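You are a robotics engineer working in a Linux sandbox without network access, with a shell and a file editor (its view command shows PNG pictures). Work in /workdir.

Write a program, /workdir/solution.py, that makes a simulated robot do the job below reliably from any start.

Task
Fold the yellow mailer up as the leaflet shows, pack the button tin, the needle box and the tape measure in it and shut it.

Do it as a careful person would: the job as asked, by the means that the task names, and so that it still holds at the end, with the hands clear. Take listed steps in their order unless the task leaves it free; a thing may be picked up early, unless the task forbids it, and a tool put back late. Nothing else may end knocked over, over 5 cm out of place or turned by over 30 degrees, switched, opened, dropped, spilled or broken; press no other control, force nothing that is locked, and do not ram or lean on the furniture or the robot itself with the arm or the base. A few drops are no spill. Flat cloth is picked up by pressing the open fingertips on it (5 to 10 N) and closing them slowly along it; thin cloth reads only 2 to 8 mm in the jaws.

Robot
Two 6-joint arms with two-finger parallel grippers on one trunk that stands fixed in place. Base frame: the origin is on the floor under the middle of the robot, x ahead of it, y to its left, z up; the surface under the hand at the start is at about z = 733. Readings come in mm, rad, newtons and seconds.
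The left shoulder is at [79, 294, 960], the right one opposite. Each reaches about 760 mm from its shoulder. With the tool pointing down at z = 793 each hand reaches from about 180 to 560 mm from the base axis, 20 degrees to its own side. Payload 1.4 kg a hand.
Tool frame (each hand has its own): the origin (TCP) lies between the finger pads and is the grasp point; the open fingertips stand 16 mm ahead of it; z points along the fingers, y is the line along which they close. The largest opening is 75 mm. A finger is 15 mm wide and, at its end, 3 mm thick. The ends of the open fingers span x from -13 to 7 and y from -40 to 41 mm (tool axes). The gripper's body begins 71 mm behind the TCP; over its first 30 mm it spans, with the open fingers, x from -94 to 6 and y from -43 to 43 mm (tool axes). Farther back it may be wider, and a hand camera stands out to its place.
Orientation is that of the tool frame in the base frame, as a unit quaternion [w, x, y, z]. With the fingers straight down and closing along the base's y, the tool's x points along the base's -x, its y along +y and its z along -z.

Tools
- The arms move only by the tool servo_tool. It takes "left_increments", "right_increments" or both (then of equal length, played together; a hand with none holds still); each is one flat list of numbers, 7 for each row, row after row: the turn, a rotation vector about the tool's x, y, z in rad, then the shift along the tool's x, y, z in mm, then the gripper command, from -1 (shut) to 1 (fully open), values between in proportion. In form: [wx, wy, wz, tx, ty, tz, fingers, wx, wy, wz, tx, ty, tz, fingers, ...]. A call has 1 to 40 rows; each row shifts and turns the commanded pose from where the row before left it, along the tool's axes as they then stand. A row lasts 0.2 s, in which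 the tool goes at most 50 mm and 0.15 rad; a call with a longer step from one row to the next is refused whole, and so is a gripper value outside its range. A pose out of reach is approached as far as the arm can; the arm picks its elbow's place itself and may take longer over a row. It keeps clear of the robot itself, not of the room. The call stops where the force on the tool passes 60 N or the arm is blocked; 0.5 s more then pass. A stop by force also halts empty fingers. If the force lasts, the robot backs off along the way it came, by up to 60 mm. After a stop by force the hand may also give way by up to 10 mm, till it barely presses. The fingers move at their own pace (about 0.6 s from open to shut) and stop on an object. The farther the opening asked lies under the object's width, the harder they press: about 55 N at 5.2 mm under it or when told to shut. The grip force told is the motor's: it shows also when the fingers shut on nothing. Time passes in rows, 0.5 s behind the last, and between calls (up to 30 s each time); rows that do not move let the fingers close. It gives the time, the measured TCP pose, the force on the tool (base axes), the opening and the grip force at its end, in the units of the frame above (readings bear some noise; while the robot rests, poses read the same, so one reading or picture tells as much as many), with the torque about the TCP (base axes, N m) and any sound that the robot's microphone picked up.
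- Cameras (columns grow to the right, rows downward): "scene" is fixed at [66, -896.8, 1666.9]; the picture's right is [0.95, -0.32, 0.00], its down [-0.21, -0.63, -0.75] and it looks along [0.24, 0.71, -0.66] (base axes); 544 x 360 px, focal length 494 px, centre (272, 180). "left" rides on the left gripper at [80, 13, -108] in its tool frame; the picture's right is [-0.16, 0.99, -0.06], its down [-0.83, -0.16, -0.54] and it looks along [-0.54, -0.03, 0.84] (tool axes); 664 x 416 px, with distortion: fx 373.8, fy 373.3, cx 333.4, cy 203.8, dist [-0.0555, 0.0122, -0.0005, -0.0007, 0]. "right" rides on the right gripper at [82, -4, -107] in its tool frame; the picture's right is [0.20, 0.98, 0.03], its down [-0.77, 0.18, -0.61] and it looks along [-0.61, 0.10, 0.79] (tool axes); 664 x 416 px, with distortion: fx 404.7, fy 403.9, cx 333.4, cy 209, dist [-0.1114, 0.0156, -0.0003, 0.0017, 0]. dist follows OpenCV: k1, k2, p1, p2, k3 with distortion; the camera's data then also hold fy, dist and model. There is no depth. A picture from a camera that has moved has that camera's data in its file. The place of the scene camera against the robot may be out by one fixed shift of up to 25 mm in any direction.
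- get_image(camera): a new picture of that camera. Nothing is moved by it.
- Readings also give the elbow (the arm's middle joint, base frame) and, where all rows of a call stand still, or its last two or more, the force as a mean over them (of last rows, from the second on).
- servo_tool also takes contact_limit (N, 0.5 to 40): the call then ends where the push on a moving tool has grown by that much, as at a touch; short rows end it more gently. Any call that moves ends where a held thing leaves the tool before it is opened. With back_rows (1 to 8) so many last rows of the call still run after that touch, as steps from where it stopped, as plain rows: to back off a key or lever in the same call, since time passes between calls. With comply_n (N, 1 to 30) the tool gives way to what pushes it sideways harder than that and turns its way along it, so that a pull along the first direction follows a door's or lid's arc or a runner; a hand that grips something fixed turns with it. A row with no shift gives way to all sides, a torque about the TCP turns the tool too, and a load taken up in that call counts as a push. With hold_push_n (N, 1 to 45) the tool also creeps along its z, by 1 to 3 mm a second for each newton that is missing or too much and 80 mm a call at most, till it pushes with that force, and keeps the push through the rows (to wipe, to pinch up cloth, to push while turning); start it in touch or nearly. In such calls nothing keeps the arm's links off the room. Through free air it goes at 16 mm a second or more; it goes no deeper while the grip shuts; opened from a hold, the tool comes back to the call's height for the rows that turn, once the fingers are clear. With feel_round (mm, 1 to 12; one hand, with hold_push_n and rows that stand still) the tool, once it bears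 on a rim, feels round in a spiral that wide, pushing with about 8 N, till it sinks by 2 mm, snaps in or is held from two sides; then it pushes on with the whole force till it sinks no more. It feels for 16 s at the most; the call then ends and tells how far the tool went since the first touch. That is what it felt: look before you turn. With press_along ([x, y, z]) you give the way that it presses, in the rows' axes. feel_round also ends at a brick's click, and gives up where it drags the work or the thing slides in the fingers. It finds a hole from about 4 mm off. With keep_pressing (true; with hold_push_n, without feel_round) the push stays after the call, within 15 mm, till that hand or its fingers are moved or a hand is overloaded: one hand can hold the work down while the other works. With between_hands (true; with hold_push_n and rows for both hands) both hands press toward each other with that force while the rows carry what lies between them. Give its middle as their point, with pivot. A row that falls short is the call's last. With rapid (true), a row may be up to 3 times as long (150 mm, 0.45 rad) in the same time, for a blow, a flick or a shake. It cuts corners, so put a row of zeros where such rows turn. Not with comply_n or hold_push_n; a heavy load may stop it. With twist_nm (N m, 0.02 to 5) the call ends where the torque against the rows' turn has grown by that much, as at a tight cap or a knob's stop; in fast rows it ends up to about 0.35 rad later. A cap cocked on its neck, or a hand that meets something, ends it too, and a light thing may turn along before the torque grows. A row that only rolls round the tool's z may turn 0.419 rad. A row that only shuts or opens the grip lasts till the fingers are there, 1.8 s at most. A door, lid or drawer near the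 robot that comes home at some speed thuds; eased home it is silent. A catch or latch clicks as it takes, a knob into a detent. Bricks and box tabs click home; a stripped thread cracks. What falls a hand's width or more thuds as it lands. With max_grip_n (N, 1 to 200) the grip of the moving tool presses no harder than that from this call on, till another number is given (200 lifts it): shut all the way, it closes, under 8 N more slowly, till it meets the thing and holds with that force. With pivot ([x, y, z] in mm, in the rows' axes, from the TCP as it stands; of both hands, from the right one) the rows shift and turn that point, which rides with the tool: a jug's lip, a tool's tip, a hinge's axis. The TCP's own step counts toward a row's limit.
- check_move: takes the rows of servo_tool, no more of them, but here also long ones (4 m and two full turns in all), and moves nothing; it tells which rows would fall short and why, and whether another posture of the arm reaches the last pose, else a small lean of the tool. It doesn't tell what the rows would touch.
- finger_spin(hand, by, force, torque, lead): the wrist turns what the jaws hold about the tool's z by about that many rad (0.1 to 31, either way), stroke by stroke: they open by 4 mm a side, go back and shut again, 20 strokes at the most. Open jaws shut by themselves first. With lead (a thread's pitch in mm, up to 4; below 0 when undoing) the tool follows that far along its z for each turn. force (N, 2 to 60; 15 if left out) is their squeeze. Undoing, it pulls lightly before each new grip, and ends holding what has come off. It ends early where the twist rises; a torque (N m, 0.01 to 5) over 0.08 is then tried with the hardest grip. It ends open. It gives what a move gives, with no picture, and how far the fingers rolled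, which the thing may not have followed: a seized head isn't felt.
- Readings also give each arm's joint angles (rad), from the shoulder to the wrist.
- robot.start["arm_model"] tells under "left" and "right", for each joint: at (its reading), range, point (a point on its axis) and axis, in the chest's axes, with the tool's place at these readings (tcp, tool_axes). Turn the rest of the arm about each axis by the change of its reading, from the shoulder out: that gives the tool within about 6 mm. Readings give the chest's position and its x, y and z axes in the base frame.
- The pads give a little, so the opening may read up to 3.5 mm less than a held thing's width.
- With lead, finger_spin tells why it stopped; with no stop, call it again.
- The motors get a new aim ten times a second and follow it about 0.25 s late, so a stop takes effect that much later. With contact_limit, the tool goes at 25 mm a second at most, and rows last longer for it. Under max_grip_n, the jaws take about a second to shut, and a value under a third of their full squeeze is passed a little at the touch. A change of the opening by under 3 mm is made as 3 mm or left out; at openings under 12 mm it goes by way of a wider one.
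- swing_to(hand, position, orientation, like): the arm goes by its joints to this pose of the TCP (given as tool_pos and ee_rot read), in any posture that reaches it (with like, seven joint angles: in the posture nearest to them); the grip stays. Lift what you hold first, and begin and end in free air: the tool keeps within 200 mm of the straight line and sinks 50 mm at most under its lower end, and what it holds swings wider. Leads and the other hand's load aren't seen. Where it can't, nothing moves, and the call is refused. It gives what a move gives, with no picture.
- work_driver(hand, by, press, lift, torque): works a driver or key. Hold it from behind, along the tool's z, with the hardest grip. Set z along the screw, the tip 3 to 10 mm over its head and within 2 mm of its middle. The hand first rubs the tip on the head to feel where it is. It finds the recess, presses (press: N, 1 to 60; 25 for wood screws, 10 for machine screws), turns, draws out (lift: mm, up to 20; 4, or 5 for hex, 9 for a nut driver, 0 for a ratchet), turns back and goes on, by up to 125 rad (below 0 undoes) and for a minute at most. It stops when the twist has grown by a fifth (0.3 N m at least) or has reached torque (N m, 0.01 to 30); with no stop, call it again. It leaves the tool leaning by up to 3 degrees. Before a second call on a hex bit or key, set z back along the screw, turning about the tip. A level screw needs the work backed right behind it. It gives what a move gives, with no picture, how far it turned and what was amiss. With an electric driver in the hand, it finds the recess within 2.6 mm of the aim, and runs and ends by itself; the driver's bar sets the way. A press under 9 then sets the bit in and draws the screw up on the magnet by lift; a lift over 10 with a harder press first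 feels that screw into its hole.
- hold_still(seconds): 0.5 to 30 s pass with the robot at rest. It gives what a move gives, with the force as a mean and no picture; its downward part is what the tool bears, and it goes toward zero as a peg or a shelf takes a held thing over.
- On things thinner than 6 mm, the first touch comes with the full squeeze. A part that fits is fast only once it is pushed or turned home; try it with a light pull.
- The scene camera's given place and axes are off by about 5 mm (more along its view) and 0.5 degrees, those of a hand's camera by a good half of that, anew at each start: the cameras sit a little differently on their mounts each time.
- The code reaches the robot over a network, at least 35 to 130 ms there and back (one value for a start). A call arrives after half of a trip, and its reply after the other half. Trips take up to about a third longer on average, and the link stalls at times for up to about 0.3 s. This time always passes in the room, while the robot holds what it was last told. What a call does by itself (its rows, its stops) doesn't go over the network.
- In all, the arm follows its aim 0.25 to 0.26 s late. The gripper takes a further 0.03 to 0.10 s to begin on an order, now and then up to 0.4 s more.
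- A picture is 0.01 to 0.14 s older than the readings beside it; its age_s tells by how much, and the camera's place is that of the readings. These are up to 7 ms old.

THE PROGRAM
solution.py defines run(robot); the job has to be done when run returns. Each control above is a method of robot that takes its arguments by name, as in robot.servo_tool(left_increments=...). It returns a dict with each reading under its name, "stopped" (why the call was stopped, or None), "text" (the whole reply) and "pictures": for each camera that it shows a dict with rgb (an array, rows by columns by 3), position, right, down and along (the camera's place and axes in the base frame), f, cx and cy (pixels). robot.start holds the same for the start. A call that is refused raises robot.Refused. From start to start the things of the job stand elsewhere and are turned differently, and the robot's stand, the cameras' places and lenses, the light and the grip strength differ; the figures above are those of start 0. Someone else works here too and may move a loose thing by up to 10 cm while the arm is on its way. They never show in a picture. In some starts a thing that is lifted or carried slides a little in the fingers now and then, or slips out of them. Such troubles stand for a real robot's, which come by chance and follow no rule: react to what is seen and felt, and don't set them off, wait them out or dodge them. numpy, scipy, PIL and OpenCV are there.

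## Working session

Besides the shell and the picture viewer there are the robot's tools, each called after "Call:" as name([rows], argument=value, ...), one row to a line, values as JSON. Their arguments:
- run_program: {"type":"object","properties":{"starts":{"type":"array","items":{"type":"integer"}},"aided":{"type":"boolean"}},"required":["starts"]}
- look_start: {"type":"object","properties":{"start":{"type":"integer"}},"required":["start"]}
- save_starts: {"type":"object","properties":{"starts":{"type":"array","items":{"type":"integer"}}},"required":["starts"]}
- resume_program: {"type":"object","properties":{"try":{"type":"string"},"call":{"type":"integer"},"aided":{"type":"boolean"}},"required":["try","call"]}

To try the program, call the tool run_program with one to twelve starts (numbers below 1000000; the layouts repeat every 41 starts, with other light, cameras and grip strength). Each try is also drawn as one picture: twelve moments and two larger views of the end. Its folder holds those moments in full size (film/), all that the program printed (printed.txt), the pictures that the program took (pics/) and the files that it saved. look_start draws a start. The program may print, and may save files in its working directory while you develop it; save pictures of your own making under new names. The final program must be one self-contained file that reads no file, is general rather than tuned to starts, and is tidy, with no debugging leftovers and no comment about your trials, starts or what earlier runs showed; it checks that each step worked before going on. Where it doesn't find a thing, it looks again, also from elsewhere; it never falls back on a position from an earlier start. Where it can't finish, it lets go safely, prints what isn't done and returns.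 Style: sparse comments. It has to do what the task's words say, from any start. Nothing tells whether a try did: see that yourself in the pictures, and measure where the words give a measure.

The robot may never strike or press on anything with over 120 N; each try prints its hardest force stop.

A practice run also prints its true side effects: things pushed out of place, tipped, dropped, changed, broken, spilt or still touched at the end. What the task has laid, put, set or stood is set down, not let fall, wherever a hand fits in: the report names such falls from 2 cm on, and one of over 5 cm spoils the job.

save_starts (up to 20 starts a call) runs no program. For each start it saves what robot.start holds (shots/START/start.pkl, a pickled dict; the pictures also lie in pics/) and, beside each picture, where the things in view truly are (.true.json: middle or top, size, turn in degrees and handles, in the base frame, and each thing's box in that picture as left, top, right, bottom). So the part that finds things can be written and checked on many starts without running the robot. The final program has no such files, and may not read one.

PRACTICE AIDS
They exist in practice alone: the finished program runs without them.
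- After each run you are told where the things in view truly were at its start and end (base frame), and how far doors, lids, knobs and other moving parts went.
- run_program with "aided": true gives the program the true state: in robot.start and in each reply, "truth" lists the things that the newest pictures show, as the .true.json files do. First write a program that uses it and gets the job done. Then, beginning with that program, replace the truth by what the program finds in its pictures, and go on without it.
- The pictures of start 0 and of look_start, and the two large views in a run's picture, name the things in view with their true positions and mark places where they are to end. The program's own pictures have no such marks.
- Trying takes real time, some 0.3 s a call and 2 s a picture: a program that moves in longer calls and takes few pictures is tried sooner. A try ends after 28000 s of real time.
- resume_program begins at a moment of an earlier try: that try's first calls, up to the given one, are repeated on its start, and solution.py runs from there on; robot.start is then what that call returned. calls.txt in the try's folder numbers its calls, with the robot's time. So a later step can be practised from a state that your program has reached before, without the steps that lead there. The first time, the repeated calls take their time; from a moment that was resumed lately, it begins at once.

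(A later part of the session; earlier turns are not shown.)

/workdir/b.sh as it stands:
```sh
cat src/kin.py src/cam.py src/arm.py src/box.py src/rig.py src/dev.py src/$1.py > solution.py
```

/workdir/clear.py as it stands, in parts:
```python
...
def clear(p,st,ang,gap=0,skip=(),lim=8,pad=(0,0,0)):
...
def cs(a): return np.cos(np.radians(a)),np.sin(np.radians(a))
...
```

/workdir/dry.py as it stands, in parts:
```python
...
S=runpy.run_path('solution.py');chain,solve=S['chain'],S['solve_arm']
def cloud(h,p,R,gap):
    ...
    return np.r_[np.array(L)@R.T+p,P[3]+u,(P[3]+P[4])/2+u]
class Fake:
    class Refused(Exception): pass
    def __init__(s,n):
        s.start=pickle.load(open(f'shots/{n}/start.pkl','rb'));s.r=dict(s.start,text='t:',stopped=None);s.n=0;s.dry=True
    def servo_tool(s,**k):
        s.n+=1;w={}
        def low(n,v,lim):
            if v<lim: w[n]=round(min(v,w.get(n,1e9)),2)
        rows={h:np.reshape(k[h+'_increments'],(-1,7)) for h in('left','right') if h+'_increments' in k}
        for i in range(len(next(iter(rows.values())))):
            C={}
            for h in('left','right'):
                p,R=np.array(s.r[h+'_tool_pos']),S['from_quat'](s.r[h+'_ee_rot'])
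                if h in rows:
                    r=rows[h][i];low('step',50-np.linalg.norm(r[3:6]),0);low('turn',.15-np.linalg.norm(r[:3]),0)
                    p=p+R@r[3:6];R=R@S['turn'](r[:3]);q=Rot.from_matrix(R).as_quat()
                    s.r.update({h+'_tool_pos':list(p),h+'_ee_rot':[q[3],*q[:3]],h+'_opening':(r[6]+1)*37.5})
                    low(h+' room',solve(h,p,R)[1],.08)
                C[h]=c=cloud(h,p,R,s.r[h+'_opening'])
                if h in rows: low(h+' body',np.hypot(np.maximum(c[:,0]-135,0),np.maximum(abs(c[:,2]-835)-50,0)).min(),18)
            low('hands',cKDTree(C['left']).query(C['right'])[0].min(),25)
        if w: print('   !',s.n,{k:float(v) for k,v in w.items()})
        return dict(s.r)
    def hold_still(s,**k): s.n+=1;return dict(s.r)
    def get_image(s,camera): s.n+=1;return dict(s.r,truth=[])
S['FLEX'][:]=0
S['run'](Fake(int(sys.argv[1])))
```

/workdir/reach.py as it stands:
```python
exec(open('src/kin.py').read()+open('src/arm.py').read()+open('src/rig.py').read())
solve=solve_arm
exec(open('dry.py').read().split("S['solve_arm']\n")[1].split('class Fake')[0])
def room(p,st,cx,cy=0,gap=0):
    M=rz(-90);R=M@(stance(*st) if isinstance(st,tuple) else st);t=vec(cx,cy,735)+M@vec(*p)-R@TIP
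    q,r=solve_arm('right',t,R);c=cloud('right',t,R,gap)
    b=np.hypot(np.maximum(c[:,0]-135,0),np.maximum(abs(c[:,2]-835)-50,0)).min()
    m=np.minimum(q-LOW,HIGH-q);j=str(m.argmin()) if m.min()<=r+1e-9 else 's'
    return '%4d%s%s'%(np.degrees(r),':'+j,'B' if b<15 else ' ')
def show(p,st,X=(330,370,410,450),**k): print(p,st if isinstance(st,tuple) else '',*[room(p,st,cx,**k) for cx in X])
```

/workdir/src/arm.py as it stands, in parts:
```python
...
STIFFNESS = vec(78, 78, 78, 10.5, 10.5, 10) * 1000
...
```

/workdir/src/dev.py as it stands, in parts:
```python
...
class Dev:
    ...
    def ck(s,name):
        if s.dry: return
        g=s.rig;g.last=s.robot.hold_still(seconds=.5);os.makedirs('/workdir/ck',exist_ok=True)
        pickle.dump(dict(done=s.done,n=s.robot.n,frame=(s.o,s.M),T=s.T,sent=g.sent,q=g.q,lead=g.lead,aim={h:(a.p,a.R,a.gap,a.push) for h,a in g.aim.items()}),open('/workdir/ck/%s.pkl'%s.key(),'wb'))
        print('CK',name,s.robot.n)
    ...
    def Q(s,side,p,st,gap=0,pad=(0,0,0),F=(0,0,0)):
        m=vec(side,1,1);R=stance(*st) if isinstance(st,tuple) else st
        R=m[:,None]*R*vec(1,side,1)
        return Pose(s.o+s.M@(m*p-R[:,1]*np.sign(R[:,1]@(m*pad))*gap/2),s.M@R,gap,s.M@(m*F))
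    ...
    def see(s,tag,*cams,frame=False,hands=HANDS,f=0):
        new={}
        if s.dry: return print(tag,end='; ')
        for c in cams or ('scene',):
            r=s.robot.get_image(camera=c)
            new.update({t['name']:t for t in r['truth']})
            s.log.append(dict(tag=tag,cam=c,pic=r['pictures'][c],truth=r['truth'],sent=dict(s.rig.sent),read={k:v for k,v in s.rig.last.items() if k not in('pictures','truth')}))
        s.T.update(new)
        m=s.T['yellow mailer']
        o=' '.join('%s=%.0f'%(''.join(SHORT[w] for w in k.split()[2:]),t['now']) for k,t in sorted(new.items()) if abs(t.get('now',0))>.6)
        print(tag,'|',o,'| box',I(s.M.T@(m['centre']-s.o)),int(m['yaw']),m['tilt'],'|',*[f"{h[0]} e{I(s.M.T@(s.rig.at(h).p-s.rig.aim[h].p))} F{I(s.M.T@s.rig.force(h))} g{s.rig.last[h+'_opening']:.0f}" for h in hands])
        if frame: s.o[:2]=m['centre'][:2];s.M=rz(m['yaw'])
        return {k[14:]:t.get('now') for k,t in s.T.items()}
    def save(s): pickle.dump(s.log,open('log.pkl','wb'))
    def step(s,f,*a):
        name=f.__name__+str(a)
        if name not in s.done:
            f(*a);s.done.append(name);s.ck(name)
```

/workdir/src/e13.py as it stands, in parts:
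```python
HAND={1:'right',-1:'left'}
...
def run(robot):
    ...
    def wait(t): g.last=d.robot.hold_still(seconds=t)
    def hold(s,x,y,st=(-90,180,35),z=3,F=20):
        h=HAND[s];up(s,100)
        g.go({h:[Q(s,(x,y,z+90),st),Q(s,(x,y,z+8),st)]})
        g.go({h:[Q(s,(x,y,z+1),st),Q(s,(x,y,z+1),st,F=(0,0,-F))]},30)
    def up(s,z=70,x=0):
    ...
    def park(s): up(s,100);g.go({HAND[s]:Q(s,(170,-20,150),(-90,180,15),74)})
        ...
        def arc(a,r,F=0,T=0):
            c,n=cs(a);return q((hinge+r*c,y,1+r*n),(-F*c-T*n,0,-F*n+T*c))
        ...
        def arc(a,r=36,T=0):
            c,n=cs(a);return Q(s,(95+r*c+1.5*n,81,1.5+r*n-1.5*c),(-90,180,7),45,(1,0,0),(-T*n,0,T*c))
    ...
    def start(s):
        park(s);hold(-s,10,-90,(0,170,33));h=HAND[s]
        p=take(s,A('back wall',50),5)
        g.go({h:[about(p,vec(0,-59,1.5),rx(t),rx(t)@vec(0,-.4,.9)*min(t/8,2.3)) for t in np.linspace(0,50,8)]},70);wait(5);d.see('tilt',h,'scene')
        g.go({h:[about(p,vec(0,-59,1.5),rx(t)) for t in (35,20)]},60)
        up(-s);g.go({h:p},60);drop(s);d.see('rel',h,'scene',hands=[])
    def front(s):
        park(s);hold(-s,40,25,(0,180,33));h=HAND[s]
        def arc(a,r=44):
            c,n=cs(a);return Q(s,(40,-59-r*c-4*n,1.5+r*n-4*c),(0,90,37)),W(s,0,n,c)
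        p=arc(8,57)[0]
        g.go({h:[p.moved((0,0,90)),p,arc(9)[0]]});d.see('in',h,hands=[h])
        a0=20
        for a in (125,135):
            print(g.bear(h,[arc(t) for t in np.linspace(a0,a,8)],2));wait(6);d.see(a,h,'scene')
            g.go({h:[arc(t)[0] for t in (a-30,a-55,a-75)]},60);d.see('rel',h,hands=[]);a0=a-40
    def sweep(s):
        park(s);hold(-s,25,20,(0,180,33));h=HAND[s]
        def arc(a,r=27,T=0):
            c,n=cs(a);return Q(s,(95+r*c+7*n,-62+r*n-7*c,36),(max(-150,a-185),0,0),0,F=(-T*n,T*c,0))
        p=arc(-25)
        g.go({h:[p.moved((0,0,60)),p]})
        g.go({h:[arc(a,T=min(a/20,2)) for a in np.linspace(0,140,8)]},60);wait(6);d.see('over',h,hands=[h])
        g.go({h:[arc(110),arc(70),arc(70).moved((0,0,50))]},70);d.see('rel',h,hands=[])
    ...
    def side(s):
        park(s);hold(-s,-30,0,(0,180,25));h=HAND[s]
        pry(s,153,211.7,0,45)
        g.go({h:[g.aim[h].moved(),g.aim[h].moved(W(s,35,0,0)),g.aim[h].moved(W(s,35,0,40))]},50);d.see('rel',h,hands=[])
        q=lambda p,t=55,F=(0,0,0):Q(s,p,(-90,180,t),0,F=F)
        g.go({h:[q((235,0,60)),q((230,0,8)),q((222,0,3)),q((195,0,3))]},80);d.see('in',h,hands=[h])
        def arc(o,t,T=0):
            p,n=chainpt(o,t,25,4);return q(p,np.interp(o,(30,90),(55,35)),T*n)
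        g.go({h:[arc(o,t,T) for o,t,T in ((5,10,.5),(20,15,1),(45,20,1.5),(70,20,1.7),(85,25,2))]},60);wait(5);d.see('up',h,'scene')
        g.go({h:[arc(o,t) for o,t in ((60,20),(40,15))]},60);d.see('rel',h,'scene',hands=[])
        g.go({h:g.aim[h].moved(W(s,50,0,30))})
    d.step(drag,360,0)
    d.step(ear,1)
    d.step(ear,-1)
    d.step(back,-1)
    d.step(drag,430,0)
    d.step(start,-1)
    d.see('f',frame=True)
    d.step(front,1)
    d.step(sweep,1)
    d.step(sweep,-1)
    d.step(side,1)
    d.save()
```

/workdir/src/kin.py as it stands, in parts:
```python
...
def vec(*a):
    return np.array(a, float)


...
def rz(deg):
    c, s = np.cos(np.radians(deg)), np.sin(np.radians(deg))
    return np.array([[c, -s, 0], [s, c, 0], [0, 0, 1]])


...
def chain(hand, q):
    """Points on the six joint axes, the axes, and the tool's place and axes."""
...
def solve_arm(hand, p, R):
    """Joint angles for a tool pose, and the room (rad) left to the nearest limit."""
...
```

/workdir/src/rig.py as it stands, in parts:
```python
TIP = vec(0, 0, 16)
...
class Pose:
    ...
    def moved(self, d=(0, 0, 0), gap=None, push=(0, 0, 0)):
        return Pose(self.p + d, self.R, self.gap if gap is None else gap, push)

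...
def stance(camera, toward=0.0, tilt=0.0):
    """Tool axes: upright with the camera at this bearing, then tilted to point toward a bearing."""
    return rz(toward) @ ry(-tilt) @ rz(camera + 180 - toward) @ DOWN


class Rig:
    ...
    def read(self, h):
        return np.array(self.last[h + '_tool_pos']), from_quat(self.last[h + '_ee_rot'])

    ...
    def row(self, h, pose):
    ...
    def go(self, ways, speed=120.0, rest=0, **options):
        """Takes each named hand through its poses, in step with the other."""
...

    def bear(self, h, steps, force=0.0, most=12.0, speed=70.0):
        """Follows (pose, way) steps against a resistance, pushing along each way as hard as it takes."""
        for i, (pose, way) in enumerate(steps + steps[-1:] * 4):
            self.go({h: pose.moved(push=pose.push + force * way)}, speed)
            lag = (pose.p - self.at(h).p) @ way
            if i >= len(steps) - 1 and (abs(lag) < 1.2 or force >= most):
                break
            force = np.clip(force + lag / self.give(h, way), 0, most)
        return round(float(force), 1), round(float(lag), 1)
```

Call:
resume_program(try="032_start37", call=109, aided=true)

```text
start 37: the program ran to its end; ended at 334 s after 85 calls; force stops 0; side effects: mk box is still touched; picture: runs/034_start37/film.png
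truly, at the start (base frame, mm): yellow mailer middle [350.0, -85.0, 741.0], turned -92.0 degrees; button tin middle [355.0, 258.0, 751.0], turned 73.0 degrees; yellow mailer inside top [354.0, -86.0, 742.0], turned -92.0 degrees; needle box middle [380.0, -393.0, 750.0], turned -5.0 degrees; tape measure middle [513.0, 229.0, 748.0], turned -30.0 degrees; yellow mailer left front ear middle [268.0, 38.0, 741.0], turned to -0.0 degrees (shut 90.0, open 0.0); yellow mailer left wall top middle [355.0, 71.0, 741.0], turned to 0.0 degrees (shut 90.0, open 0.0); yellow mailer left outer wall middle [354.0, 41.0, 741.0], turned to -0.0 degrees (shut 90.0, open 0.0); yellow mailer left inner wall middle [356.0, 102.0, 741.0], turned to 0.0 degrees (shut 90.0, open 0.0); yellow mailer right front ear middle [261.0, -203.0, 741.0], turned to -0.0 degrees (shut 90.0, open 0.0); yellow mailer right outer wall middle [346.0, -211.0, 741.0], turned to -0.0 degrees (shut 90.0, open 0.0); yellow mailer front wall middle [264.0, -83.0, 741.0], turned to 0.0 degrees (shut 90.0, open 0.0); yellow mailer right wall top middle [345.0, -242.0, 741.0], turned to 0.0 degrees (shut 90.0, open 0.0); yellow mailer right inner wall middle [344.0, -272.0, 741.0], turned to 0.0 degrees (shut 90.0, open 0.0); yellow mailer left back ear middle [439.0, 33.0, 741.0], turned to 0.0 degrees (shut 90.0, open 0.0); yellow mailer right back ear middle [431.0, -209.0, 741.0], turned to 0.0 degrees (shut 90.0, open 0.0)
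truly, at the end (base frame, mm): yellow mailer middle [460.0, 1.0, 741.0], turned -78.0 degrees; button tin middle [355.0, 258.0, 751.0], turned 73.0 degrees; yellow mailer inside top [464.0, 2.0, 742.0], turned -78.0 degrees; tape measure middle [513.0, 229.0, 748.0], turned -30.0 degrees; yellow mailer front wall middle [382.0, -16.0, 758.0], turned to 40.2 degrees (shut 90.0, open 0.0); yellow mailer back wall middle [539.0, 18.0, 758.0], turned to 39.3 degrees (shut 90.0, open 0.0); yellow mailer right outer wall middle [487.0, -122.0, 741.0], turned to 0.0 degrees (shut 90.0, open 0.0); yellow mailer right front ear middle [408.0, -134.0, 758.0], turned to 0.0 degrees (shut 90.0, open 0.0); yellow mailer right inner wall middle [500.0, -182.0, 741.0], turned to -0.1 degrees (shut 90.0, open 0.0); yellow mailer right back ear middle [542.0, -81.0, 777.0], turned to 85.1 degrees (shut 90.0, open 0.0); yellow mailer right wall top middle [493.0, -153.0, 741.0], turned to 0.1 degrees (shut 90.0, open 0.0); yellow mailer left outer wall middle [434.0, 124.0, 741.0], turned to 0.2 degrees (shut 90.0, open 0.0); yellow mailer left back ear middle [502.0, 108.0, 778.0], turned to 87.5 degrees (shut 90.0, open 0.0); yellow mailer left front ear middle [358.0, 103.0, 758.0], turned to 0.0 degrees (shut 90.0, open 0.0); yellow mailer left wall top middle [428.0, 154.0, 741.0], turned to 0.3 degrees (shut 90.0, open 0.0); yellow mailer lid middle [604.0, 32.0, 811.0], turned to -0.7 degrees (shut 90.0, open 0.0)
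truly, parts that move: yellow mailer left front ear turns from 90 (shut) to 0 (open) degrees: -0 at the start, -0 to -0 on the way, 0 at the end; yellow mailer left wall top turns from 90 (shut) to 0 (open) degrees: 0 at the start, 0 to 0.3 on the way, 0.3 at the end; yellow mailer left outer wall turns from 90 (shut) to 0 (open) degrees: -0 at the start, -0 to 0.7 on the way, 0.2 at the end; yellow mailer left inner wall turns from 90 (shut) to 0 (open) degrees: 0 at the start, 0 to 0 on the way, -0 at the end; yellow mailer right front ear turns from 90 (shut) to 0 (open) degrees: -0 at the start, -0 to -0 on the way, 0 at the end; yellow mailer right outer wall turns from 90 (shut) to 0 (open) degrees: -0 at the start, -0 to 0.8 on the way, 0 at the end; yellow mailer front wall turns from 90 (shut) to 0 (open) degrees: 0 at the start, 0 to 72.6 on the way, 40.2 at the end; yellow mailer right wall top turns from 90 (shut) to 0 (open) degrees: 0 at the start, 0 to 0.2 on the way, 0.1 at the end
f | b=40 f=21 LbE=88 Lout=1 lid=-1 RbE=85 Rout=1 | box (-1,3,2) -89 0 | l e(1,1,0) F(1,-1,-1) g30 r e(0,1,2) F(0,0,-1) g0
in | b=40 f=22 LbE=88 Lout=1 lid=-1 RbE=85 Rout=1 | box (0,0,2) -89 0 | r e(0,0,1) F(1,-2,1) g0
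(1.4, -2.4)
125 | b=39 f=72 LbE=88 lid=-1 RbE=85 | box (2,23,2) -78 0 | l e(-2,7,1) F(0,0,20) g0 r e(10,-5,-11) F(0,-2,0) g0
rel | b=39 f=40 LbE=88 lid=-1 RbE=85 | box (2,23,2) -78 0 |
(0.0, 0.1)
135 | b=39 f=40 LbE=88 lid=-1 RbE=85 | box (2,23,2) -78 0 | l e(-2,7,1) F(0,1,20) g0 r e(0,0,0) F(0,-2,1) g0
rel | b=39 f=40 LbE=88 lid=-1 RbE=85 | box (2,23,2) -78 0 |
CK front(1,) 148
over | b=39 f=40 LbE=88 RbE=85 | box (2,23,2) -78 0 | r e(16,18,3) F(6,5,2) g0
rel | b=39 f=40 LbE=88 lid=-1 RbE=85 | box (2,23,2) -78 0 |
CK sweep(1,) 160
over | b=39 f=40 LbE=88 RbE=85 | box (2,23,2) -78 0 | l e(-12,13,5) F(-5,2,2) g0
rel | b=39 f=40 LbE=88 RbE=85 | box (2,23,2) -78 0 |
CK sweep(-1,) 172
pry | b=39 f=40 LbE=88 lid=-1 RbE=85 | box (2,23,2) -78 0 | r e(-23,1,-4) F(0,1,0) g60
rel | b=39 f=40 LbE=88 lid=-1 RbE=85 | box (2,23,2) -78 0 |
in | b=39 f=40 LbE=88 lid=-1 RbE=85 | box (2,23,2) -78 0 | r e(2,0,0) F(4,5,-2) g0
up | b=39 f=40 LbE=88 lid=-1 RbE=85 | box (2,23,2) -78 0 | l e(-2,-3,0) F(1,0,22) g0 r e(-5,-1,2) F(-1,1,0) g0
rel | b=39 f=40 LbE=88 lid=-1 RbE=85 | box (2,23,2) -78 0 |
CK side(1,) 194
```

```bash
cd /workdir && python3 - <<'EOF'
s=open('src/e13.py').read()
s=s.replace("z=3,F=20):","z=3,F=20,Fy=0):").replace("st,F=(0,0,-F))]},30)","st,F=(0,0,-F)),Q(s,(x,y,z+1),st,F=(0,Fy,-F))]},30)")
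s=s.replace("hold(-s,40,25,(0,180,33))","hold(-s,-20,40,(0,180,25),F=28,Fy=-3)").replace("(40,-59-r*c-4*n","(28,-59-r*c-4*n")
s=s.replace("            print(g.bear(h,[arc(t) for t in np.linspace(a0,a,8)],2));","            print(g.bear(h,[arc(t) for t in np.linspace(a0,a,8)],2,see=(lambda t:d.see(t,'scene')) if a==125 else None));")
s=s.replace("    d.step(sweep,1)\n","    if A('front wall',90)<70: return d.save()\n    d.step(sweep,1)\n")
open('src/e13.py','w').write(s)
s=open('src/rig.py').read()
s=s.replace("speed=70.0):","speed=70.0, see=None):").replace("            if i >= len(steps) - 1 and","            if see:\n                see('%.1f' % force)\n            if i >= len(steps) - 1 and")
open('src/rig.py','w').write(s)
s=open('src/dev.py').read()
s=s.replace("        s.T.update(new)\n","        old=dict(s.T);s.T.update(new)\n").replace("if abs(t.get('now',0))>.6)","if abs(t.get('now',0)-old.get(k,{}).get('now',0))>.9)")
open('src/dev.py','w').write(s)
EOF
sh b.sh e13; python3 dry.py 37 | tail -n +3 | tr -d '\n' | cut -c1-900
```

```text
drag; tilt; rel; f;    ! 80 {'hands': 19.58}in;    ! 81 {'hands': 15.8}2.0;    ! 82 {'hands': 19.03}0.0;    ! 83 {'hands': 19.27}0.0;    ! 84 {'hands': 21.0}0.0;    ! 85 {'hands': 24.81}0.0; 0.0;    ! 87 {'hands': 17.44}0.0;    ! 88 {'hands': 9.32}0.0;    ! 89 {'hands': 9.32}0.0;    ! 90 {'hands': 9.32}0.0;    ! 91 {'hands': 9.32}0.0;    ! 92 {'hands': 9.32}0.0; (0.0, -2.2)125;    ! 94 {'hands': 15.38}rel;    ! 95 {'hands': 21.43}   ! 96 {'hands': 24.71}   ! 98 {'hands': 20.09}   ! 99 {'hands': 14.93}   ! 100 {'hands': 10.75}   ! 101 {'hands': 8.06}   ! 102 {'hands': 3.94}   ! 103 {'hands': 3.94}   ! 104 {'hands': 3.94}   ! 105 {'hands': 3.94}   ! 106 {'hands': 3.94}(0.0, -2.3)135;    ! 108 {'hands': 14.74}rel;    ! 109 {'hands':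 18.43}over; rel; over; rel; pry; rel; in; up; rel; 
```

Call:
resume_program(try="032_start37", call=109, aided=true)

```text
start 37: the program crashed; ended at 193 s after 7 calls; force stops 0; side effects: mk box is still touched; picture: runs/035_start37/film.png
truly, at the start (base frame, mm): yellow mailer middle [350.0, -85.0, 741.0], turned -92.0 degrees; button tin middle [355.0, 258.0, 751.0], turned 73.0 degrees; yellow mailer inside top [354.0, -86.0, 742.0], turned -92.0 degrees; needle box middle [380.0, -393.0, 750.0], turned -5.0 degrees; tape measure middle [513.0, 229.0, 748.0], turned -30.0 degrees; yellow mailer left front ear middle [268.0, 38.0, 741.0], turned to -0.0 degrees (shut 90.0, open 0.0); yellow mailer left wall top middle [355.0, 71.0, 741.0], turned to 0.0 degrees (shut 90.0, open 0.0); yellow mailer left outer wall middle [354.0, 41.0, 741.0], turned to -0.0 degrees (shut 90.0, open 0.0); yellow mailer left inner wall middle [356.0, 102.0, 741.0], turned to 0.0 degrees (shut 90.0, open 0.0); yellow mailer right front ear middle [261.0, -203.0, 741.0], turned to -0.0 degrees (shut 90.0, open 0.0); yellow mailer right outer wall middle [346.0, -211.0, 741.0], turned to -0.0 degrees (shut 90.0, open 0.0); yellow mailer front wall middle [264.0, -83.0, 741.0], turned to 0.0 degrees (shut 90.0, open 0.0); yellow mailer right wall top middle [345.0, -242.0, 741.0], turned to 0.0 degrees (shut 90.0, open 0.0); yellow mailer right inner wall middle [344.0, -272.0, 741.0], turned to 0.0 degrees (shut 90.0, open 0.0); yellow mailer left back ear middle [439.0, 33.0, 741.0], turned to 0.0 degrees (shut 90.0, open 0.0); yellow mailer right back ear middle [431.0, -209.0, 741.0], turned to 0.0 degrees (shut 90.0, open 0.0)
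truly, at the end (base frame, mm): yellow mailer middle [437.0, 3.0, 741.0], turned -89.0 degrees; button tin middle [355.0, 258.0, 751.0], turned 73.0 degrees; yellow mailer inside top [441.0, 3.0, 742.0], turned -89.0 degrees; tape measure middle [513.0, 229.0, 748.0], turned -30.0 degrees; yellow mailer back wall middle [517.0, 5.0, 759.0], turned to 39.8 degrees (shut 90.0, open 0.0); yellow mailer right back ear middle [502.0, -93.0, 778.0], turned to 85.1 degrees (shut 90.0, open 0.0); yellow mailer left back ear middle [497.0, 100.0, 778.0], turned to 87.6 degrees (shut 90.0, open 0.0); yellow mailer lid middle [583.0, 6.0, 812.0], turned to -0.8 degrees (shut 90.0, open 0.0); yellow mailer front wall middle [352.0, 1.0, 750.0], turned to 20.8 degrees (shut 90.0, open 0.0); yellow mailer right outer wall middle [440.0, -123.0, 741.0], turned to 0.8 degrees (shut 90.0, open 0.0); yellow mailer right front ear middle [356.0, -120.0, 750.0], turned to 0.0 degrees (shut 90.0, open 0.0); yellow mailer left outer wall middle [434.0, 129.0, 741.0], turned to 0.7 degrees (shut 90.0, open 0.0); yellow mailer right wall top middle [440.0, -154.0, 742.0], turned to 0.2 degrees (shut 90.0, open 0.0); yellow mailer right lid wing middle [586.0, -101.0, 813.0], turned to 0.0 degrees (shut 90.0, open 0.0); yellow mailer left lid wing middle [581.0, 113.0, 813.0], turned to 0.0 degrees (shut 90.0, open 0.0); yellow mailer left wall top middle [433.0, 160.0, 742.0], turned to 0.3 degrees (shut 90.0, open 0.0)
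truly, parts that move: yellow mailer left front ear turns from 90 (shut) to 0 (open) degrees: -0 at the start, -0 to -0 on the way, 0 at the end; yellow mailer left wall top turns from 90 (shut) to 0 (open) degrees: 0 at the start, 0 to 0.3 on the way, 0.3 at the end; yellow mailer left outer wall turns from 90 (shut) to 0 (open) degrees: -0 at the start, -0 to 0.7 on the way, 0.7 at the end; yellow mailer left inner wall turns from 90 (shut) to 0 (open) degrees: 0 at the start, 0 to 0 on the way, -0 at the end; yellow mailer right front ear turns from 90 (shut) to 0 (open) degrees: -0 at the start, -0 to -0 on the way, 0 at the end; yellow mailer right outer wall turns from 90 (shut) to 0 (open) degrees: -0 at the start, -0 to 0.8 on the way, 0.8 at the end; yellow mailer front wall turns from 90 (shut) to 0 (open) degrees: 0 at the start, 0 to 20.8 on the way, 20.8 at the end; yellow mailer right wall top turns from 90 (shut) to 0 (open) degrees: 0 at the start, 0 to 0.2 on the way, 0.2 at the end
f |  | box (-1,3,2) -89 0 | l e(1,1,0) F(1,-1,-1) g30 r e(0,1,2) F(0,0,-1) g0
['right hand out of reach, approached as far as the arm can: row 11 (row 11: the arm would meet the other arm; short by 12.0 mm and 0.105 rad)']
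Traceback (most recent call last):
  File "solution.py", line 480, in run
    d.step(front,1)
    ~~~~~~^^^^^^^^^
  File "solution.py", line 384, in step
    f(*a);s.done.append(name);s.ck(name)
    ~^^^^
  File "solution.py", line 446, in front
    g.go({h:[p.moved((0,0,90)),p,arc(9)[0]]});d.see('in',h,hands=[h])
    ~~~~^^^^^^^^^^^^^^^^^^^^^^^^^^^^^^^^^^^^^
  File "solution.py", line 301, in go
    self.play({h: p[1:] + p[-1:] * rest for h, p in paths.items()}, **options)
    ~~~~~~~~~^^^^^^^^^^^^^^^^^^^^^^^^^^^^^^^^^^^^^^^^^^^^^^^^^^^^^^^^^^^^^^^^^
  File "solution.py", line 288, in play
    raise Trouble(str(notes))
<run_path>.Trouble: ['right hand out of reach, approached as far as the arm can: row 11 (row 11: the arm would meet the other arm; short by 12.0 mm and 0.105 rad)']
```

```bash
cd /workdir && python3 - <<'EOF'
s=open('src/e13.py').read()
s=s.replace("park(s);hold(-s,-20,40,(0,180,25),F=28,Fy=-3);h=HAND[s]","park(-s);h=HAND[s]")
s=s.replace("g.go({h:[p.moved((0,0,90)),p,arc(9,48)[0]]})","g.go({h:[p.moved((0,0,90)),p,arc(9,48)[0]]});hold(-s,15,40,(0,180,33),F=28,Fy=-3)")
open('src/e13.py','w').write(s)
s=open('dry.py').read()
i=s.index('class Fake')
s=s[:i]+'''class Fake:
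    class Refused(Exception): pass
    def __init__(s,n):
        s.start=pickle.load(open(f'shots/{n}/start.pkl','rb'));s.r=dict(s.start,text='t:',stopped=None);s.w={};s.C={};s.todo={'left':[],'right':[]}
        for h in s.todo: s.C[h]=[cloud(h,np.array(s.r[h+'_tool_pos']),S['from_quat'](s.r[h+'_ee_rot']),75)]*2
    def servo_tool(s,**k):
        def low(n,v,lim):
            if v<lim: s.w[n]=round(float(min(v,s.w.get(n,1e9))),2 if lim<1 else None)
        rows={h:np.reshape(k[h+'_increments'],(-1,7)) for h in('left','right') if h+'_increments' in k}
        for i in range(len(next(iter(rows.values())))):
            for h in rows:
                r=rows[h][i];low('step',50-np.linalg.norm(r[3:6]),0);low('turn',.15-np.linalg.norm(r[:3]),0);gap=(r[6]+1)*37.5
                (p,R),qa=s.todo[h].pop(0);a,A=chain(h,qa)[2:]
                b,B=chain(h,qa+(solve(h,p,R)[0]-qa)*S['FLEX']/(1+S['FLEX']))[2:];q=Rot.from_matrix(B).as_quat()
                s.r.update({h+'_tool_pos':list(b),h+'_ee_rot':[q[3],*q[:3]],h+'_opening':gap})
                low(h[0]+'room',solve(h,p,R)[1],.08);s.C[h]=c,_=cloud(h,p,R,gap),cloud(h,a,A,gap)
                low(h[0]+'body',np.hypot(np.maximum(c[:,0]-135,0),np.maximum(abs(c[:,2]-835)-50,0)).min(),18)
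            D=lambda a,b:cKDTree(a).query(b)[0].min()
            low('cc',D(s.C['left'][0],s.C['right'][0]),25)
            for h in rows: low('ca',D(s.C[h][0],s.C['left' if h=='right' else 'right'][1]),25)
        return dict(s.r)
    def tell(s,tag):
        print(tag,s.w or '',end='; ');s.w={}
    def hold_still(s,**k): return dict(s.r)
    def get_image(s,camera): return dict(s.r,truth=[])
F=Fake(int(sys.argv[1]));row=S['Rig'].row
def row2(g,h,pose):
    r=row(g,h,pose);F.todo[h].append((g.sent[h],g.q[h]));return r
S['Rig'].row=row2
S['run'](F);F.tell('end');print()
'''
open('dry.py','w').write(s)
s=open('src/dev.py').read()
s=s.replace("return print(tag,end='; ')","return s.robot.r.w and s.robot.r.tell(tag)").replace("        if s.dry: return\n","        if s.dry: return s.robot.r.tell('<'+name+'>')\n")
open('src/dev.py','w').write(s)
EOF
sh b.sh e13; python3 dry.py 37
```

```text
<drag(360, 0)> ; <ear(1,)> ; <ear(-1,)> ; 50 {'ca': 22}; rel {'ca': 19}; 70 {'ca': 24}; rel {'ca': 18}; 86 {'ca': 24}; rel {'ca': 17}; <back(-1,)> ; drag {'cc': 20, 'ca': 19}; <drag(430, 0)> ; <start(-1,)> ; (1.5, -0.2)
(1.3, -0.2)
<front(1,)> ; over {'ca': 2}; rel {'ca': 2}; <sweep(1,)> ; over {'ca': 1}; rel {'ca': 4}; <sweep(-1,)> ; pry {'ca': 12}; rel {'ca': 21}; up {'ca': 6}; rel {'ca': 23}; <side(1,)> ; end ; 
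```

```bash
cd /workdir
python3 - <<'EOF'
s=open('src/e13.py').read()
s=s.replace("park(s);hold(-s,25,20,(0,180,33));h=HAND[s]","park(s);hold(-s,25,-5,(-90,180,30));h=HAND[s]").replace("hold(-s,-30,0,(0,180,25))","hold(-s,0,0,(-90,180,25))")
open('src/e13.py','w').write(s)
EOF
sh b.sh e13; python3 dry.py 37 | tail -1
```

```text
<front(1,)> ; over {'ca': 15}; rel {'ca': 23}; <sweep(1,)> ; over {'ca': 19}; <sweep(-1,)> ; <side(1,)> ; end ; 
```

Call:
resume_program(try="032_start37", call=109, aided=true)

```text
start 37: the program ran to its end; ended at 217 s after 40 calls; force stops 0; side effects: none; picture: runs/036_start37/film.png
truly, at the start (base frame, mm): yellow mailer middle [350.0, -85.0, 741.0], turned -92.0 degrees; button tin middle [355.0, 258.0, 751.0], turned 73.0 degrees; yellow mailer inside top [354.0, -86.0, 742.0], turned -92.0 degrees; needle box middle [380.0, -393.0, 750.0], turned -5.0 degrees; tape measure middle [513.0, 229.0, 748.0], turned -30.0 degrees; yellow mailer left front ear middle [268.0, 38.0, 741.0], turned to -0.0 degrees (shut 90.0, open 0.0); yellow mailer left wall top middle [355.0, 71.0, 741.0], turned to 0.0 degrees (shut 90.0, open 0.0); yellow mailer left outer wall middle [354.0, 41.0, 741.0], turned to -0.0 degrees (shut 90.0, open 0.0); yellow mailer left inner wall middle [356.0, 102.0, 741.0], turned to 0.0 degrees (shut 90.0, open 0.0); yellow mailer right front ear middle [261.0, -203.0, 741.0], turned to -0.0 degrees (shut 90.0, open 0.0); yellow mailer right outer wall middle [346.0, -211.0, 741.0], turned to -0.0 degrees (shut 90.0, open 0.0); yellow mailer front wall middle [264.0, -83.0, 741.0], turned to 0.0 degrees (shut 90.0, open 0.0); yellow mailer right wall top middle [345.0, -242.0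, 741.0], turned to 0.0 degrees (shut 90.0, open 0.0); yellow mailer right inner wall middle [344.0, -272.0, 741.0], turned to 0.0 degrees (shut 90.0, open 0.0); yellow mailer left back ear middle [439.0, 33.0, 741.0], turned to 0.0 degrees (shut 90.0, open 0.0); yellow mailer right back ear middle [431.0, -209.0, 741.0], turned to 0.0 degrees (shut 90.0, open 0.0)
truly, at the end (base frame, mm): yellow mailer middle [495.0, 14.0, 741.0], turned -83.0 degrees; button tin middle [355.0, 258.0, 751.0], turned 73.0 degrees; yellow mailer inside top [499.0, 15.0, 742.0], turned -83.0 degrees; tape measure middle [544.0, 248.0, 748.0], turned -28.0 degrees; yellow mailer front wall middle [411.0, 4.0, 752.0], turned to 23.5 degrees (shut 90.0, open 0.0); yellow mailer right front ear middle [427.0, -116.0, 751.0], turned to 0.0 degrees (shut 90.0, open 0.0); yellow mailer left front ear middle [397.0, 124.0, 751.0], turned to -0.0 degrees (shut 90.0, open 0.0); yellow mailer left inner wall middle [471.0, 200.0, 742.0], turned to -0.0 degrees (shut 90.0, open 0.0); yellow mailer left wall top middle [475.0, 170.0, 741.0], turned to 0.3 degrees (shut 90.0, open 0.0); yellow mailer left outer wall middle [479.0, 139.0, 741.0], turned to 0.5 degrees (shut 90.0, open 0.0); yellow mailer right outer wall middle [510.0, -111.0, 741.0], turned to 0.6 degrees (shut 90.0, open 0.0); yellow mailer left back ear middle [544.0, 117.0, 778.0], turned to 87.6 degrees (shut 90.0, open 0.0); yellow mailer right back ear middle [568.0, -74.0, 778.0], turned to 85.1 degrees (shut 90.0, open 0.0); yellow mailer left lid wing middle [626.0, 139.0, 815.0], turned to 0.0 degrees (shut 90.0, open 0.0); yellow mailer back wall middle [574.0, 24.0, 759.0], turned to 40.8 degrees (shut 90.0, open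 0.0); yellow mailer lid middle [638.0, 32.0, 814.0], turned to -0.2 degrees (shut 90.0, open 0.0)
truly, parts that move: yellow mailer left front ear turns from 90 (shut) to 0 (open) degrees: -0 at the start, -0 to -0 on the way, -0 at the end; yellow mailer left wall top turns from 90 (shut) to 0 (open) degrees: 0 at the start, 0 to 0.3 on the way, 0.3 at the end; yellow mailer left outer wall turns from 90 (shut) to 0 (open) degrees: -0 at the start, -0 to 0.7 on the way, 0.5 at the end; yellow mailer left inner wall turns from 90 (shut) to 0 (open) degrees: 0 at the start, 0 to 0 on the way, -0 at the end; yellow mailer right front ear turns from 90 (shut) to 0 (open) degrees: -0 at the start, -0 to -0 on the way, 0 at the end; yellow mailer right outer wall turns from 90 (shut) to 0 (open) degrees: -0 at the start, -0 to 0.8 on the way, 0.6 at the end; yellow mailer front wall turns from 90 (shut) to 0 (open) degrees: 0 at the start, 0 to 23.5 on the way, 23.5 at the end; yellow mailer right wall top turns from 90 (shut) to 0 (open) degrees: 0 at the start, 0 to 0 on the way, 0 at the end
f |  | box (-1,3,2) -89 0 | l e(1,1,0) F(1,-1,-1) g30 r e(0,1,2) F(0,0,-1) g0
in |  | box (0,1,2) -89 0 | r e(-1,0,0) F(1,-2,1) g0
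2.0 |  | box (-2,5,8) -89 6 | l e(-1,-2,-1) F(1,1,1) g74 r e(-3,6,8) F(0,0,-2) g0
0.0 |  | box (-2,5,8) -89 6 | l e(-1,-2,-1) F(0,1,1) g74 r e(-2,0,3) F(0,0,-1) g0
0.0 |  | box (-2,9,11) -88 9 | l e(-1,-2,-1) F(0,2,0) g74 r e(0,0,2) F(0,-1,-1) g0
0.0 | b=41 f=23 | box (-3,16,13) -87 11 | l e(-1,-2,-1) F(1,1,0) g74 r e(1,-1,1) F(0,-1,-3) g0
0.0 | b=42 | box (-4,25,15) -87 12 | l e(-1,-2,-1) F(0,2,0) g74 r e(1,-1,1) F(-1,-1,-1) g0
0.2 |  | box (-4,36,15) -86 13 | l e(-1,-2,-1) F(0,1,1) g74 r e(3,0,0) F(2,-1,0) g0
0.3 |  | box (-8,49,15) -85 12 | l e(-1,-2,-1) F(1,2,-1) g74 r e(-1,0,0) F(4,-3,3) g0
0.4 |  | box (-11,59,13) -83 10 | l e(0,-2,-1) F(0,2,0) g74 r e(1,-1,-1) F(1,-2,1) g0
(0.4, 0.5)
125 |  | box (-11,59,13) -83 10 | l e(-1,-2,-1) F(0,2,1) g74 r e(0,-1,-1) F(1,0,0) g0
rel | b=41 | box (-10,58,2) -83 0 |
(0.0, -1.0)
135 |  | box (-10,58,2) -83 0 | l e(-1,-2,-1) F(0,2,0) g74 r e(0,1,0) F(1,-1,1) g0
rel |  | box (-10,58,2) -83 0 |
CK front(1,) 149
```

```bash
cd /workdir && cat > rep.py <<'EOF'
def rep(f,*pairs):
    s=open(f).read()
    for a,b in zip(pairs[::2],pairs[1::2]):
        assert a in s,('MISSING',a)
        s=s.replace(a,b)
    open(f,'w').write(s)
EOF
python3 - <<'EOF'
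from rep import rep
rep('src/e13.py',"arc(9)[0]]});","arc(9,48)[0]]});hold(-s,15,40,(0,180,33),F=28,Fy=-3);")
EOF
sh b.sh e13; python3 dry.py 37 | cut -c200-
```

```text
(-1,)> ; 1.6 {'cc': 19}; 1.5 {'cc': 16}; (1.5, -0.2)
```

Call:
resume_program(try="032_start37", call=109, aided=true)

```text
start 37: the program crashed; ended at 199 s after 23 calls; force stops 0; side effects: mk box is still touched; mk box front is still touched; picture: runs/037_start37/film.png
truly, at the start (base frame, mm): yellow mailer middle [350.0, -85.0, 741.0], turned -92.0 degrees; button tin middle [355.0, 258.0, 751.0], turned 73.0 degrees; yellow mailer inside top [354.0, -86.0, 742.0], turned -92.0 degrees; needle box middle [380.0, -393.0, 750.0], turned -5.0 degrees; tape measure middle [513.0, 229.0, 748.0], turned -30.0 degrees; yellow mailer left front ear middle [268.0, 38.0, 741.0], turned to -0.0 degrees (shut 90.0, open 0.0); yellow mailer left wall top middle [355.0, 71.0, 741.0], turned to 0.0 degrees (shut 90.0, open 0.0); yellow mailer left outer wall middle [354.0, 41.0, 741.0], turned to -0.0 degrees (shut 90.0, open 0.0); yellow mailer left inner wall middle [356.0, 102.0, 741.0], turned to 0.0 degrees (shut 90.0, open 0.0); yellow mailer right front ear middle [261.0, -203.0, 741.0], turned to -0.0 degrees (shut 90.0, open 0.0); yellow mailer right outer wall middle [346.0, -211.0, 741.0], turned to -0.0 degrees (shut 90.0, open 0.0); yellow mailer front wall middle [264.0, -83.0, 741.0], turned to 0.0 degrees (shut 90.0, open 0.0); yellow mailer right wall top middle [345.0, -242.0, 741.0], turned to 0.0 degrees (shut 90.0, open 0.0); yellow mailer right inner wall middle [344.0, -272.0, 741.0], turned to 0.0 degrees (shut 90.0, open 0.0); yellow mailer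 left back ear middle [439.0, 33.0, 741.0], turned to 0.0 degrees (shut 90.0, open 0.0); yellow mailer right back ear middle [431.0, -209.0, 741.0], turned to 0.0 degrees (shut 90.0, open 0.0)
truly, at the end (base frame, mm): yellow mailer middle [437.0, 3.0, 741.0], turned -89.0 degrees; button tin middle [355.0, 258.0, 751.0], turned 73.0 degrees; yellow mailer inside top [441.0, 3.0, 742.0], turned -89.0 degrees; tape measure middle [513.0, 229.0, 748.0], turned -30.0 degrees; yellow mailer front wall middle [387.0, 2.0, 766.0], turned to 109.7 degrees (shut 90.0, open 0.0); yellow mailer back wall middle [517.0, 5.0, 759.0], turned to 39.8 degrees (shut 90.0, open 0.0); yellow mailer left back ear middle [497.0, 100.0, 778.0], turned to 87.6 degrees (shut 90.0, open 0.0); yellow mailer left outer wall middle [434.0, 129.0, 741.0], turned to 0.7 degrees (shut 90.0, open 0.0); yellow mailer lid middle [583.0, 6.0, 812.0], turned to -0.8 degrees (shut 90.0, open 0.0); yellow mailer right outer wall middle [440.0, -123.0, 741.0], turned to 0.8 degrees (shut 90.0, open 0.0); yellow mailer right back ear middle [502.0, -93.0, 778.0], turned to 85.1 degrees (shut 90.0, open 0.0); yellow mailer left front ear middle [384.0, 123.0, 765.0], turned to 0.0 degrees (shut 90.0, open 0.0); yellow mailer left wall top middle [433.0, 160.0, 742.0], turned to 0.3 degrees (shut 90.0, open 0.0); yellow mailer left lid wing middle [581.0, 114.0, 813.0], turned to 0.0 degrees (shut 90.0, open 0.0); yellow mailer left inner wall middle [432.0, 190.0, 742.0], turned to -0.0 degrees (shut 90.0, open 0.0); yellow mailer right lid wing middle [586.0, -101.0, 813.0], turned to 0.0 degrees (shut 90.0, open 0.0)
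truly, parts that move: yellow mailer left front ear turns from 90 (shut) to 0 (open) degrees: -0 at the start, -0 to -0 on the way, 0 at the end; yellow mailer left wall top turns from 90 (shut) to 0 (open) degrees: 0 at the start, 0 to 0.3 on the way, 0.3 at the end; yellow mailer left outer wall turns from 90 (shut) to 0 (open) degrees: -0 at the start, -0 to 0.7 on the way, 0.7 at the end; yellow mailer left inner wall turns from 90 (shut) to 0 (open) degrees: 0 at the start, 0 to 0 on the way, -0 at the end; yellow mailer right front ear turns from 90 (shut) to 0 (open) degrees: -0 at the start, -0 to -0 on the way, -0 at the end; yellow mailer right outer wall turns from 90 (shut) to 0 (open) degrees: -0 at the start, -0 to 0.8 on the way, 0.8 at the end; yellow mailer front wall turns from 90 (shut) to 0 (open) degrees: 0 at the start, 0 to 109.7 on the way, 109.7 at the end; yellow mailer right wall top turns from 90 (shut) to 0 (open) degrees: 0 at the start, 0 to 0 on the way, 0 at the end
f |  | box (-1,3,2) -89 0 | l e(1,1,0) F(1,-1,-1) g30 r e(0,1,2) F(0,0,-1) g0
in |  | box (0,0,2) -89 0 | r e(-2,1,0) F(0,-1,0) g0
2.0 | f=33 | box (0,0,2) -89 0 | l e(0,-4,-3) F(1,3,27) g0 r e(-1,2,5) F(1,0,-3) g0
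1.0 | f=37 | box (0,0,2) -89 0 | l e(0,-4,-3) F(2,4,28) g0 r e(-1,-1,-2) F(2,-2,-2) g0
1.3 | f=45 | box (0,0,2) -89 0 | l e(0,-4,-3) F(1,4,27) g0 r e(0,-3,-5) F(2,-2,-3) g0
2.3 | f=55 | box (0,0,2) -89 0 | l e(0,-4,-3) F(1,3,26) g0 r e(-1,-7,-6) F(1,-4,-2) g0
3.7 | f=68 | box (0,0,2) -89 0 | l e(0,-4,-3) F(2,4,27) g0 r e(-1,-7,-5) F(1,-5,-2) g0
5.3 | f=88 | box (0,0,2) -89 0 | l e(0,-4,-3) F(0,3,27) g0 r e(-1,-4,-3) F(1,-4,-2) g0
6.2 | f=107 | box (0,0,2) -89 0 | l e(0,-4,-3) F(1,3,27) g0 r e(-1,0,-2) F(-3,-3,-2) g0
['right hand out of reach, approached as far as the arm can: row 1 (row 1: the arm would meet the other arm; short by 11.0 mm and 0.035 rad)']
Traceback (most recent call last):
  File "solution.py", line 480, in run
    d.step(front,1)
    ~~~~~~^^^^^^^^^
  File "solution.py", line 384, in step
    f(*a);s.done.append(name);s.ck(name)
    ~^^^^
  File "solution.py", line 449, in front
    print(g.bear(h,[arc(t) for t in np.linspace(a0,a,8)],2,see=(lambda t:d.see(t,'scene')) if a==125 else None));wait(6);d.see(a,h,'scene')
          ~~~~~~^^^^^^^^^^^^^^^^^^^^^^^^^^^^^^^^^^^^^^^^^^^^^^^^^^^^^^^^^^^^^^^^^^^^^^^^^^^^^^^^^^^^^^^^^^^^^^^
  File "solution.py", line 321, in bear
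    self.go({h: pose.moved(push=pose.push + force * way)}, speed)
    ~~~~~~~^^^^^^^^^^^^^^^^^^^^^^^^^^^^^^^^^^^^^^^^^^^^^^^^^^^^^^
  File "solution.py", line 301, in go
    self.play({h: p[1:] + p[-1:] * rest for h, p in paths.items()}, **options)
    ~~~~~~~~~^^^^^^^^^^^^^^^^^^^^^^^^^^^^^^^^^^^^^^^^^^^^^^^^^^^^^^^^^^^^^^^^^
  File "solution.py", line 288, in play
    raise Trouble(str(notes))
<run_path>.Trouble: ['right hand out of reach, approached as far as the arm can: row 1 (row 1: the arm would meet the other arm; short by 11.0 mm and 0.035 rad)']
```

```bash
cd /workdir && cat >> clear.py <<'EOF'
def cmd(s,p,st,F,gap=0,cx=437,cy=0):
    h='right' if s>0 else 'left';m=vec(s,1,1);M=rz(-90);R=M@(m[:,None]*(stance(*st) if isinstance(st,tuple) else st)*vec(1,s,1));t=vec(cx,cy,735)+M@(m*p)-R@TIP
    q,r=solve_arm(h,t,R);P,A,p_,R_=chain(h,q);w=np.cross(A,p_+R_@TIP-P)@(M@(m*F))/STIFFNESS
    t2,R2=chain(h,q+w)[2:];c=cloud(h,t2,R2,gap)
    return c,cloud(h,t,R,gap),(c-t2)@R2,min(r,solve_arm(h,t2,R2)[1]),np.hypot(np.maximum(c[:,0]-135,0),np.maximum(abs(c[:,2]-835)-50,0)).min()
def pair(a,b,**k):
    A,B=cmd(-1,*a,**k),cmd(1,*b,**k);d,i=cKDTree(A[0]).query(B[0]);j=d.argmin()
    print(a,b[1],'cc %d'%d[j],A[2][i[j]].round(),B[2][j].round(),'aa %d'%cKDTree(A[1]).query(B[1])[0].min(),'room %d %d body %d %d'%(np.degrees(A[3]),np.degrees(B[3]),A[4],B[4]))
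EOF
cat > t13.py <<'EOF'
exec(open('clear.py').read())
c,n=cs(138)
for x,st in((28,(0,90,37)),(45,(0,90,37)),(35,(-20,100,37)),(35,(0,115,40))):
  P=((x,-59-44*c-4*n,1.5+44*n-4*c),st,(0,9*n,9*c))
  for p,hs in (((15,40,3),(0,180,33)),((15,48,3),(0,180,33)),((20,48,3),(10,190,33)),((30,48,3),(0,180,33))):
    pair((p,hs,(0,-3,-26)),P)
print(clear((15,48,3),(0,180,33),{'back':50,'right back ear':100},0,['base']))
EOF
python3 t13.py
```

```text
((15, 40, 3), (0, 180, 33), (0, -3, -26)) (0, 90, 37) cc 13 [-94. -43. -86.] [-55.  19. -34.] aa 42 room 48 59 body 220 129
((15, 48, 3), (0, 180, 33), (0, -3, -26)) (0, 90, 37) cc 16 [-94. -43. -86.] [-47.  17. -29.] aa 50 room 44 59 body 228 129
((20, 48, 3), (10, 190, 33), (0, -3, -26)) (0, 90, 37) cc 18 [-94. -43. -86.] [-55.  19. -34.] aa 47 room 35 59 body 241 129
((30, 48, 3), (0, 180, 33), (0, -3, -26)) (0, 90, 37) cc 20 [-94. -43. -86.] [-68.  21. -39.] aa 51 room 47 59 body 227 129
((15, 40, 3), (0, 180, 33), (0, -3, -26)) (0, 90, 37) cc 19 [-94. -43. -86.] [-68.  21. -39.] aa 43 room 48 59 body 220 128
((15, 48, 3), (0, 180, 33), (0, -3, -26)) (0, 90, 37) cc 24 [-94. -43. -86.] [-68.  21. -39.] aa 51 room 44 59 body 228 128
((20, 48, 3), (10, 190, 33), (0, -3, -26)) (0, 90, 37) cc 25 [-94. -43. -86.] [-68.  21. -39.] aa 47 room 35 59 body 241 128
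((30, 48, 3), (0, 180, 33), (0, -3, -26)) (0, 90, 37) cc 26 [-94. -43. -86.] [-81.  23. -44.] aa 52 room 47 59 body 227 128
((15, 40, 3), (0, 180, 33), (0, -3, -26)) (-20, 100, 37) cc 34 [ -74.  -23. -171.] [-92.  -0. -49.] aa 24 room 48 59 body 220 143
((15, 48, 3), (0, 180, 33), (0, -3, -26)) (-20, 100, 37) cc 38 [ -74.  -23. -171.] [-92.  -0. -49.] aa 32 room 44 59 body 228 143
((20, 48, 3), (10, 190, 33), (0, -3, -26)) (-20, 100, 37) cc 37 [-94. -43. -86.] [-55.  19. -34.] aa 32 room 35 59 body 241 143
((30, 48, 3), (0, 180, 33), (0, -3, -26)) (-20, 100, 37) cc 41 [-94. -43. -86.] [-68.  21. -39.] aa 31 room 47 59 body 227 143
((15, 40, 3), (0, 180, 33), (0, -3, -26)) (0, 115, 40) cc 39 [-94. -43. -86.] [-68.  21. -39.] aa 46 room 48 48 body 220 124
((15, 48, 3), (0, 180, 33), (0, -3, -26)) (0, 115, 40) cc 43 [-94. -43. -86.] [-68.  21. -39.] aa 54 room 44 48 body 228 124
((20, 48, 3), (10, 190, 33), (0, -3, -26)) (0, 115, 40) cc 45 [-94. -43. -86.] [-68.  21. -39.] aa 52 room 35 48 body 241 124
((30, 48, 3), (0, 180, 33), (0, -3, -26)) (0, 115, 40) cc 48 [-94. -43. -86.] [-68.  21. -39.] aa 56 room 47 48 body 227 124
{'back/fin': 6}
```

```bash
cd /workdir && python3 - <<'EOF'
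from rep import rep
rep('src/e13.py',"(28,-59-r*c-4*n,1.5+r*n-4*c),(0,90,37)","(33,-59-r*c-4*n,1.5+r*n-4*c),(0,np.interp(a,(50,110),(90,115)),38)","hold(-s,15,40,(0,180,33),F=28","hold(-s,15,44,(0,180,33),F=26",",see=(lambda t:d.see(t,'scene')) if a==125 else None","")
rep('dry.py',"s.C['right'][0]),25)","s.C['right'][0]),35)","[1]),25)","[1]),15)")
EOF
sh b.sh e13; python3 dry.py 37
```

```text
<drag(360, 0)> ; <ear(1,)> ; <ear(-1,)> ; <back(-1,)> ; drag {'cc': 20}; <drag(430, 0)> ; <start(-1,)> ; (1.7, -0.2)
(1.5, -0.2)
<front(1,)> ; <sweep(1,)> ; <sweep(-1,)> ; <side(1,)> ; end ; 
```

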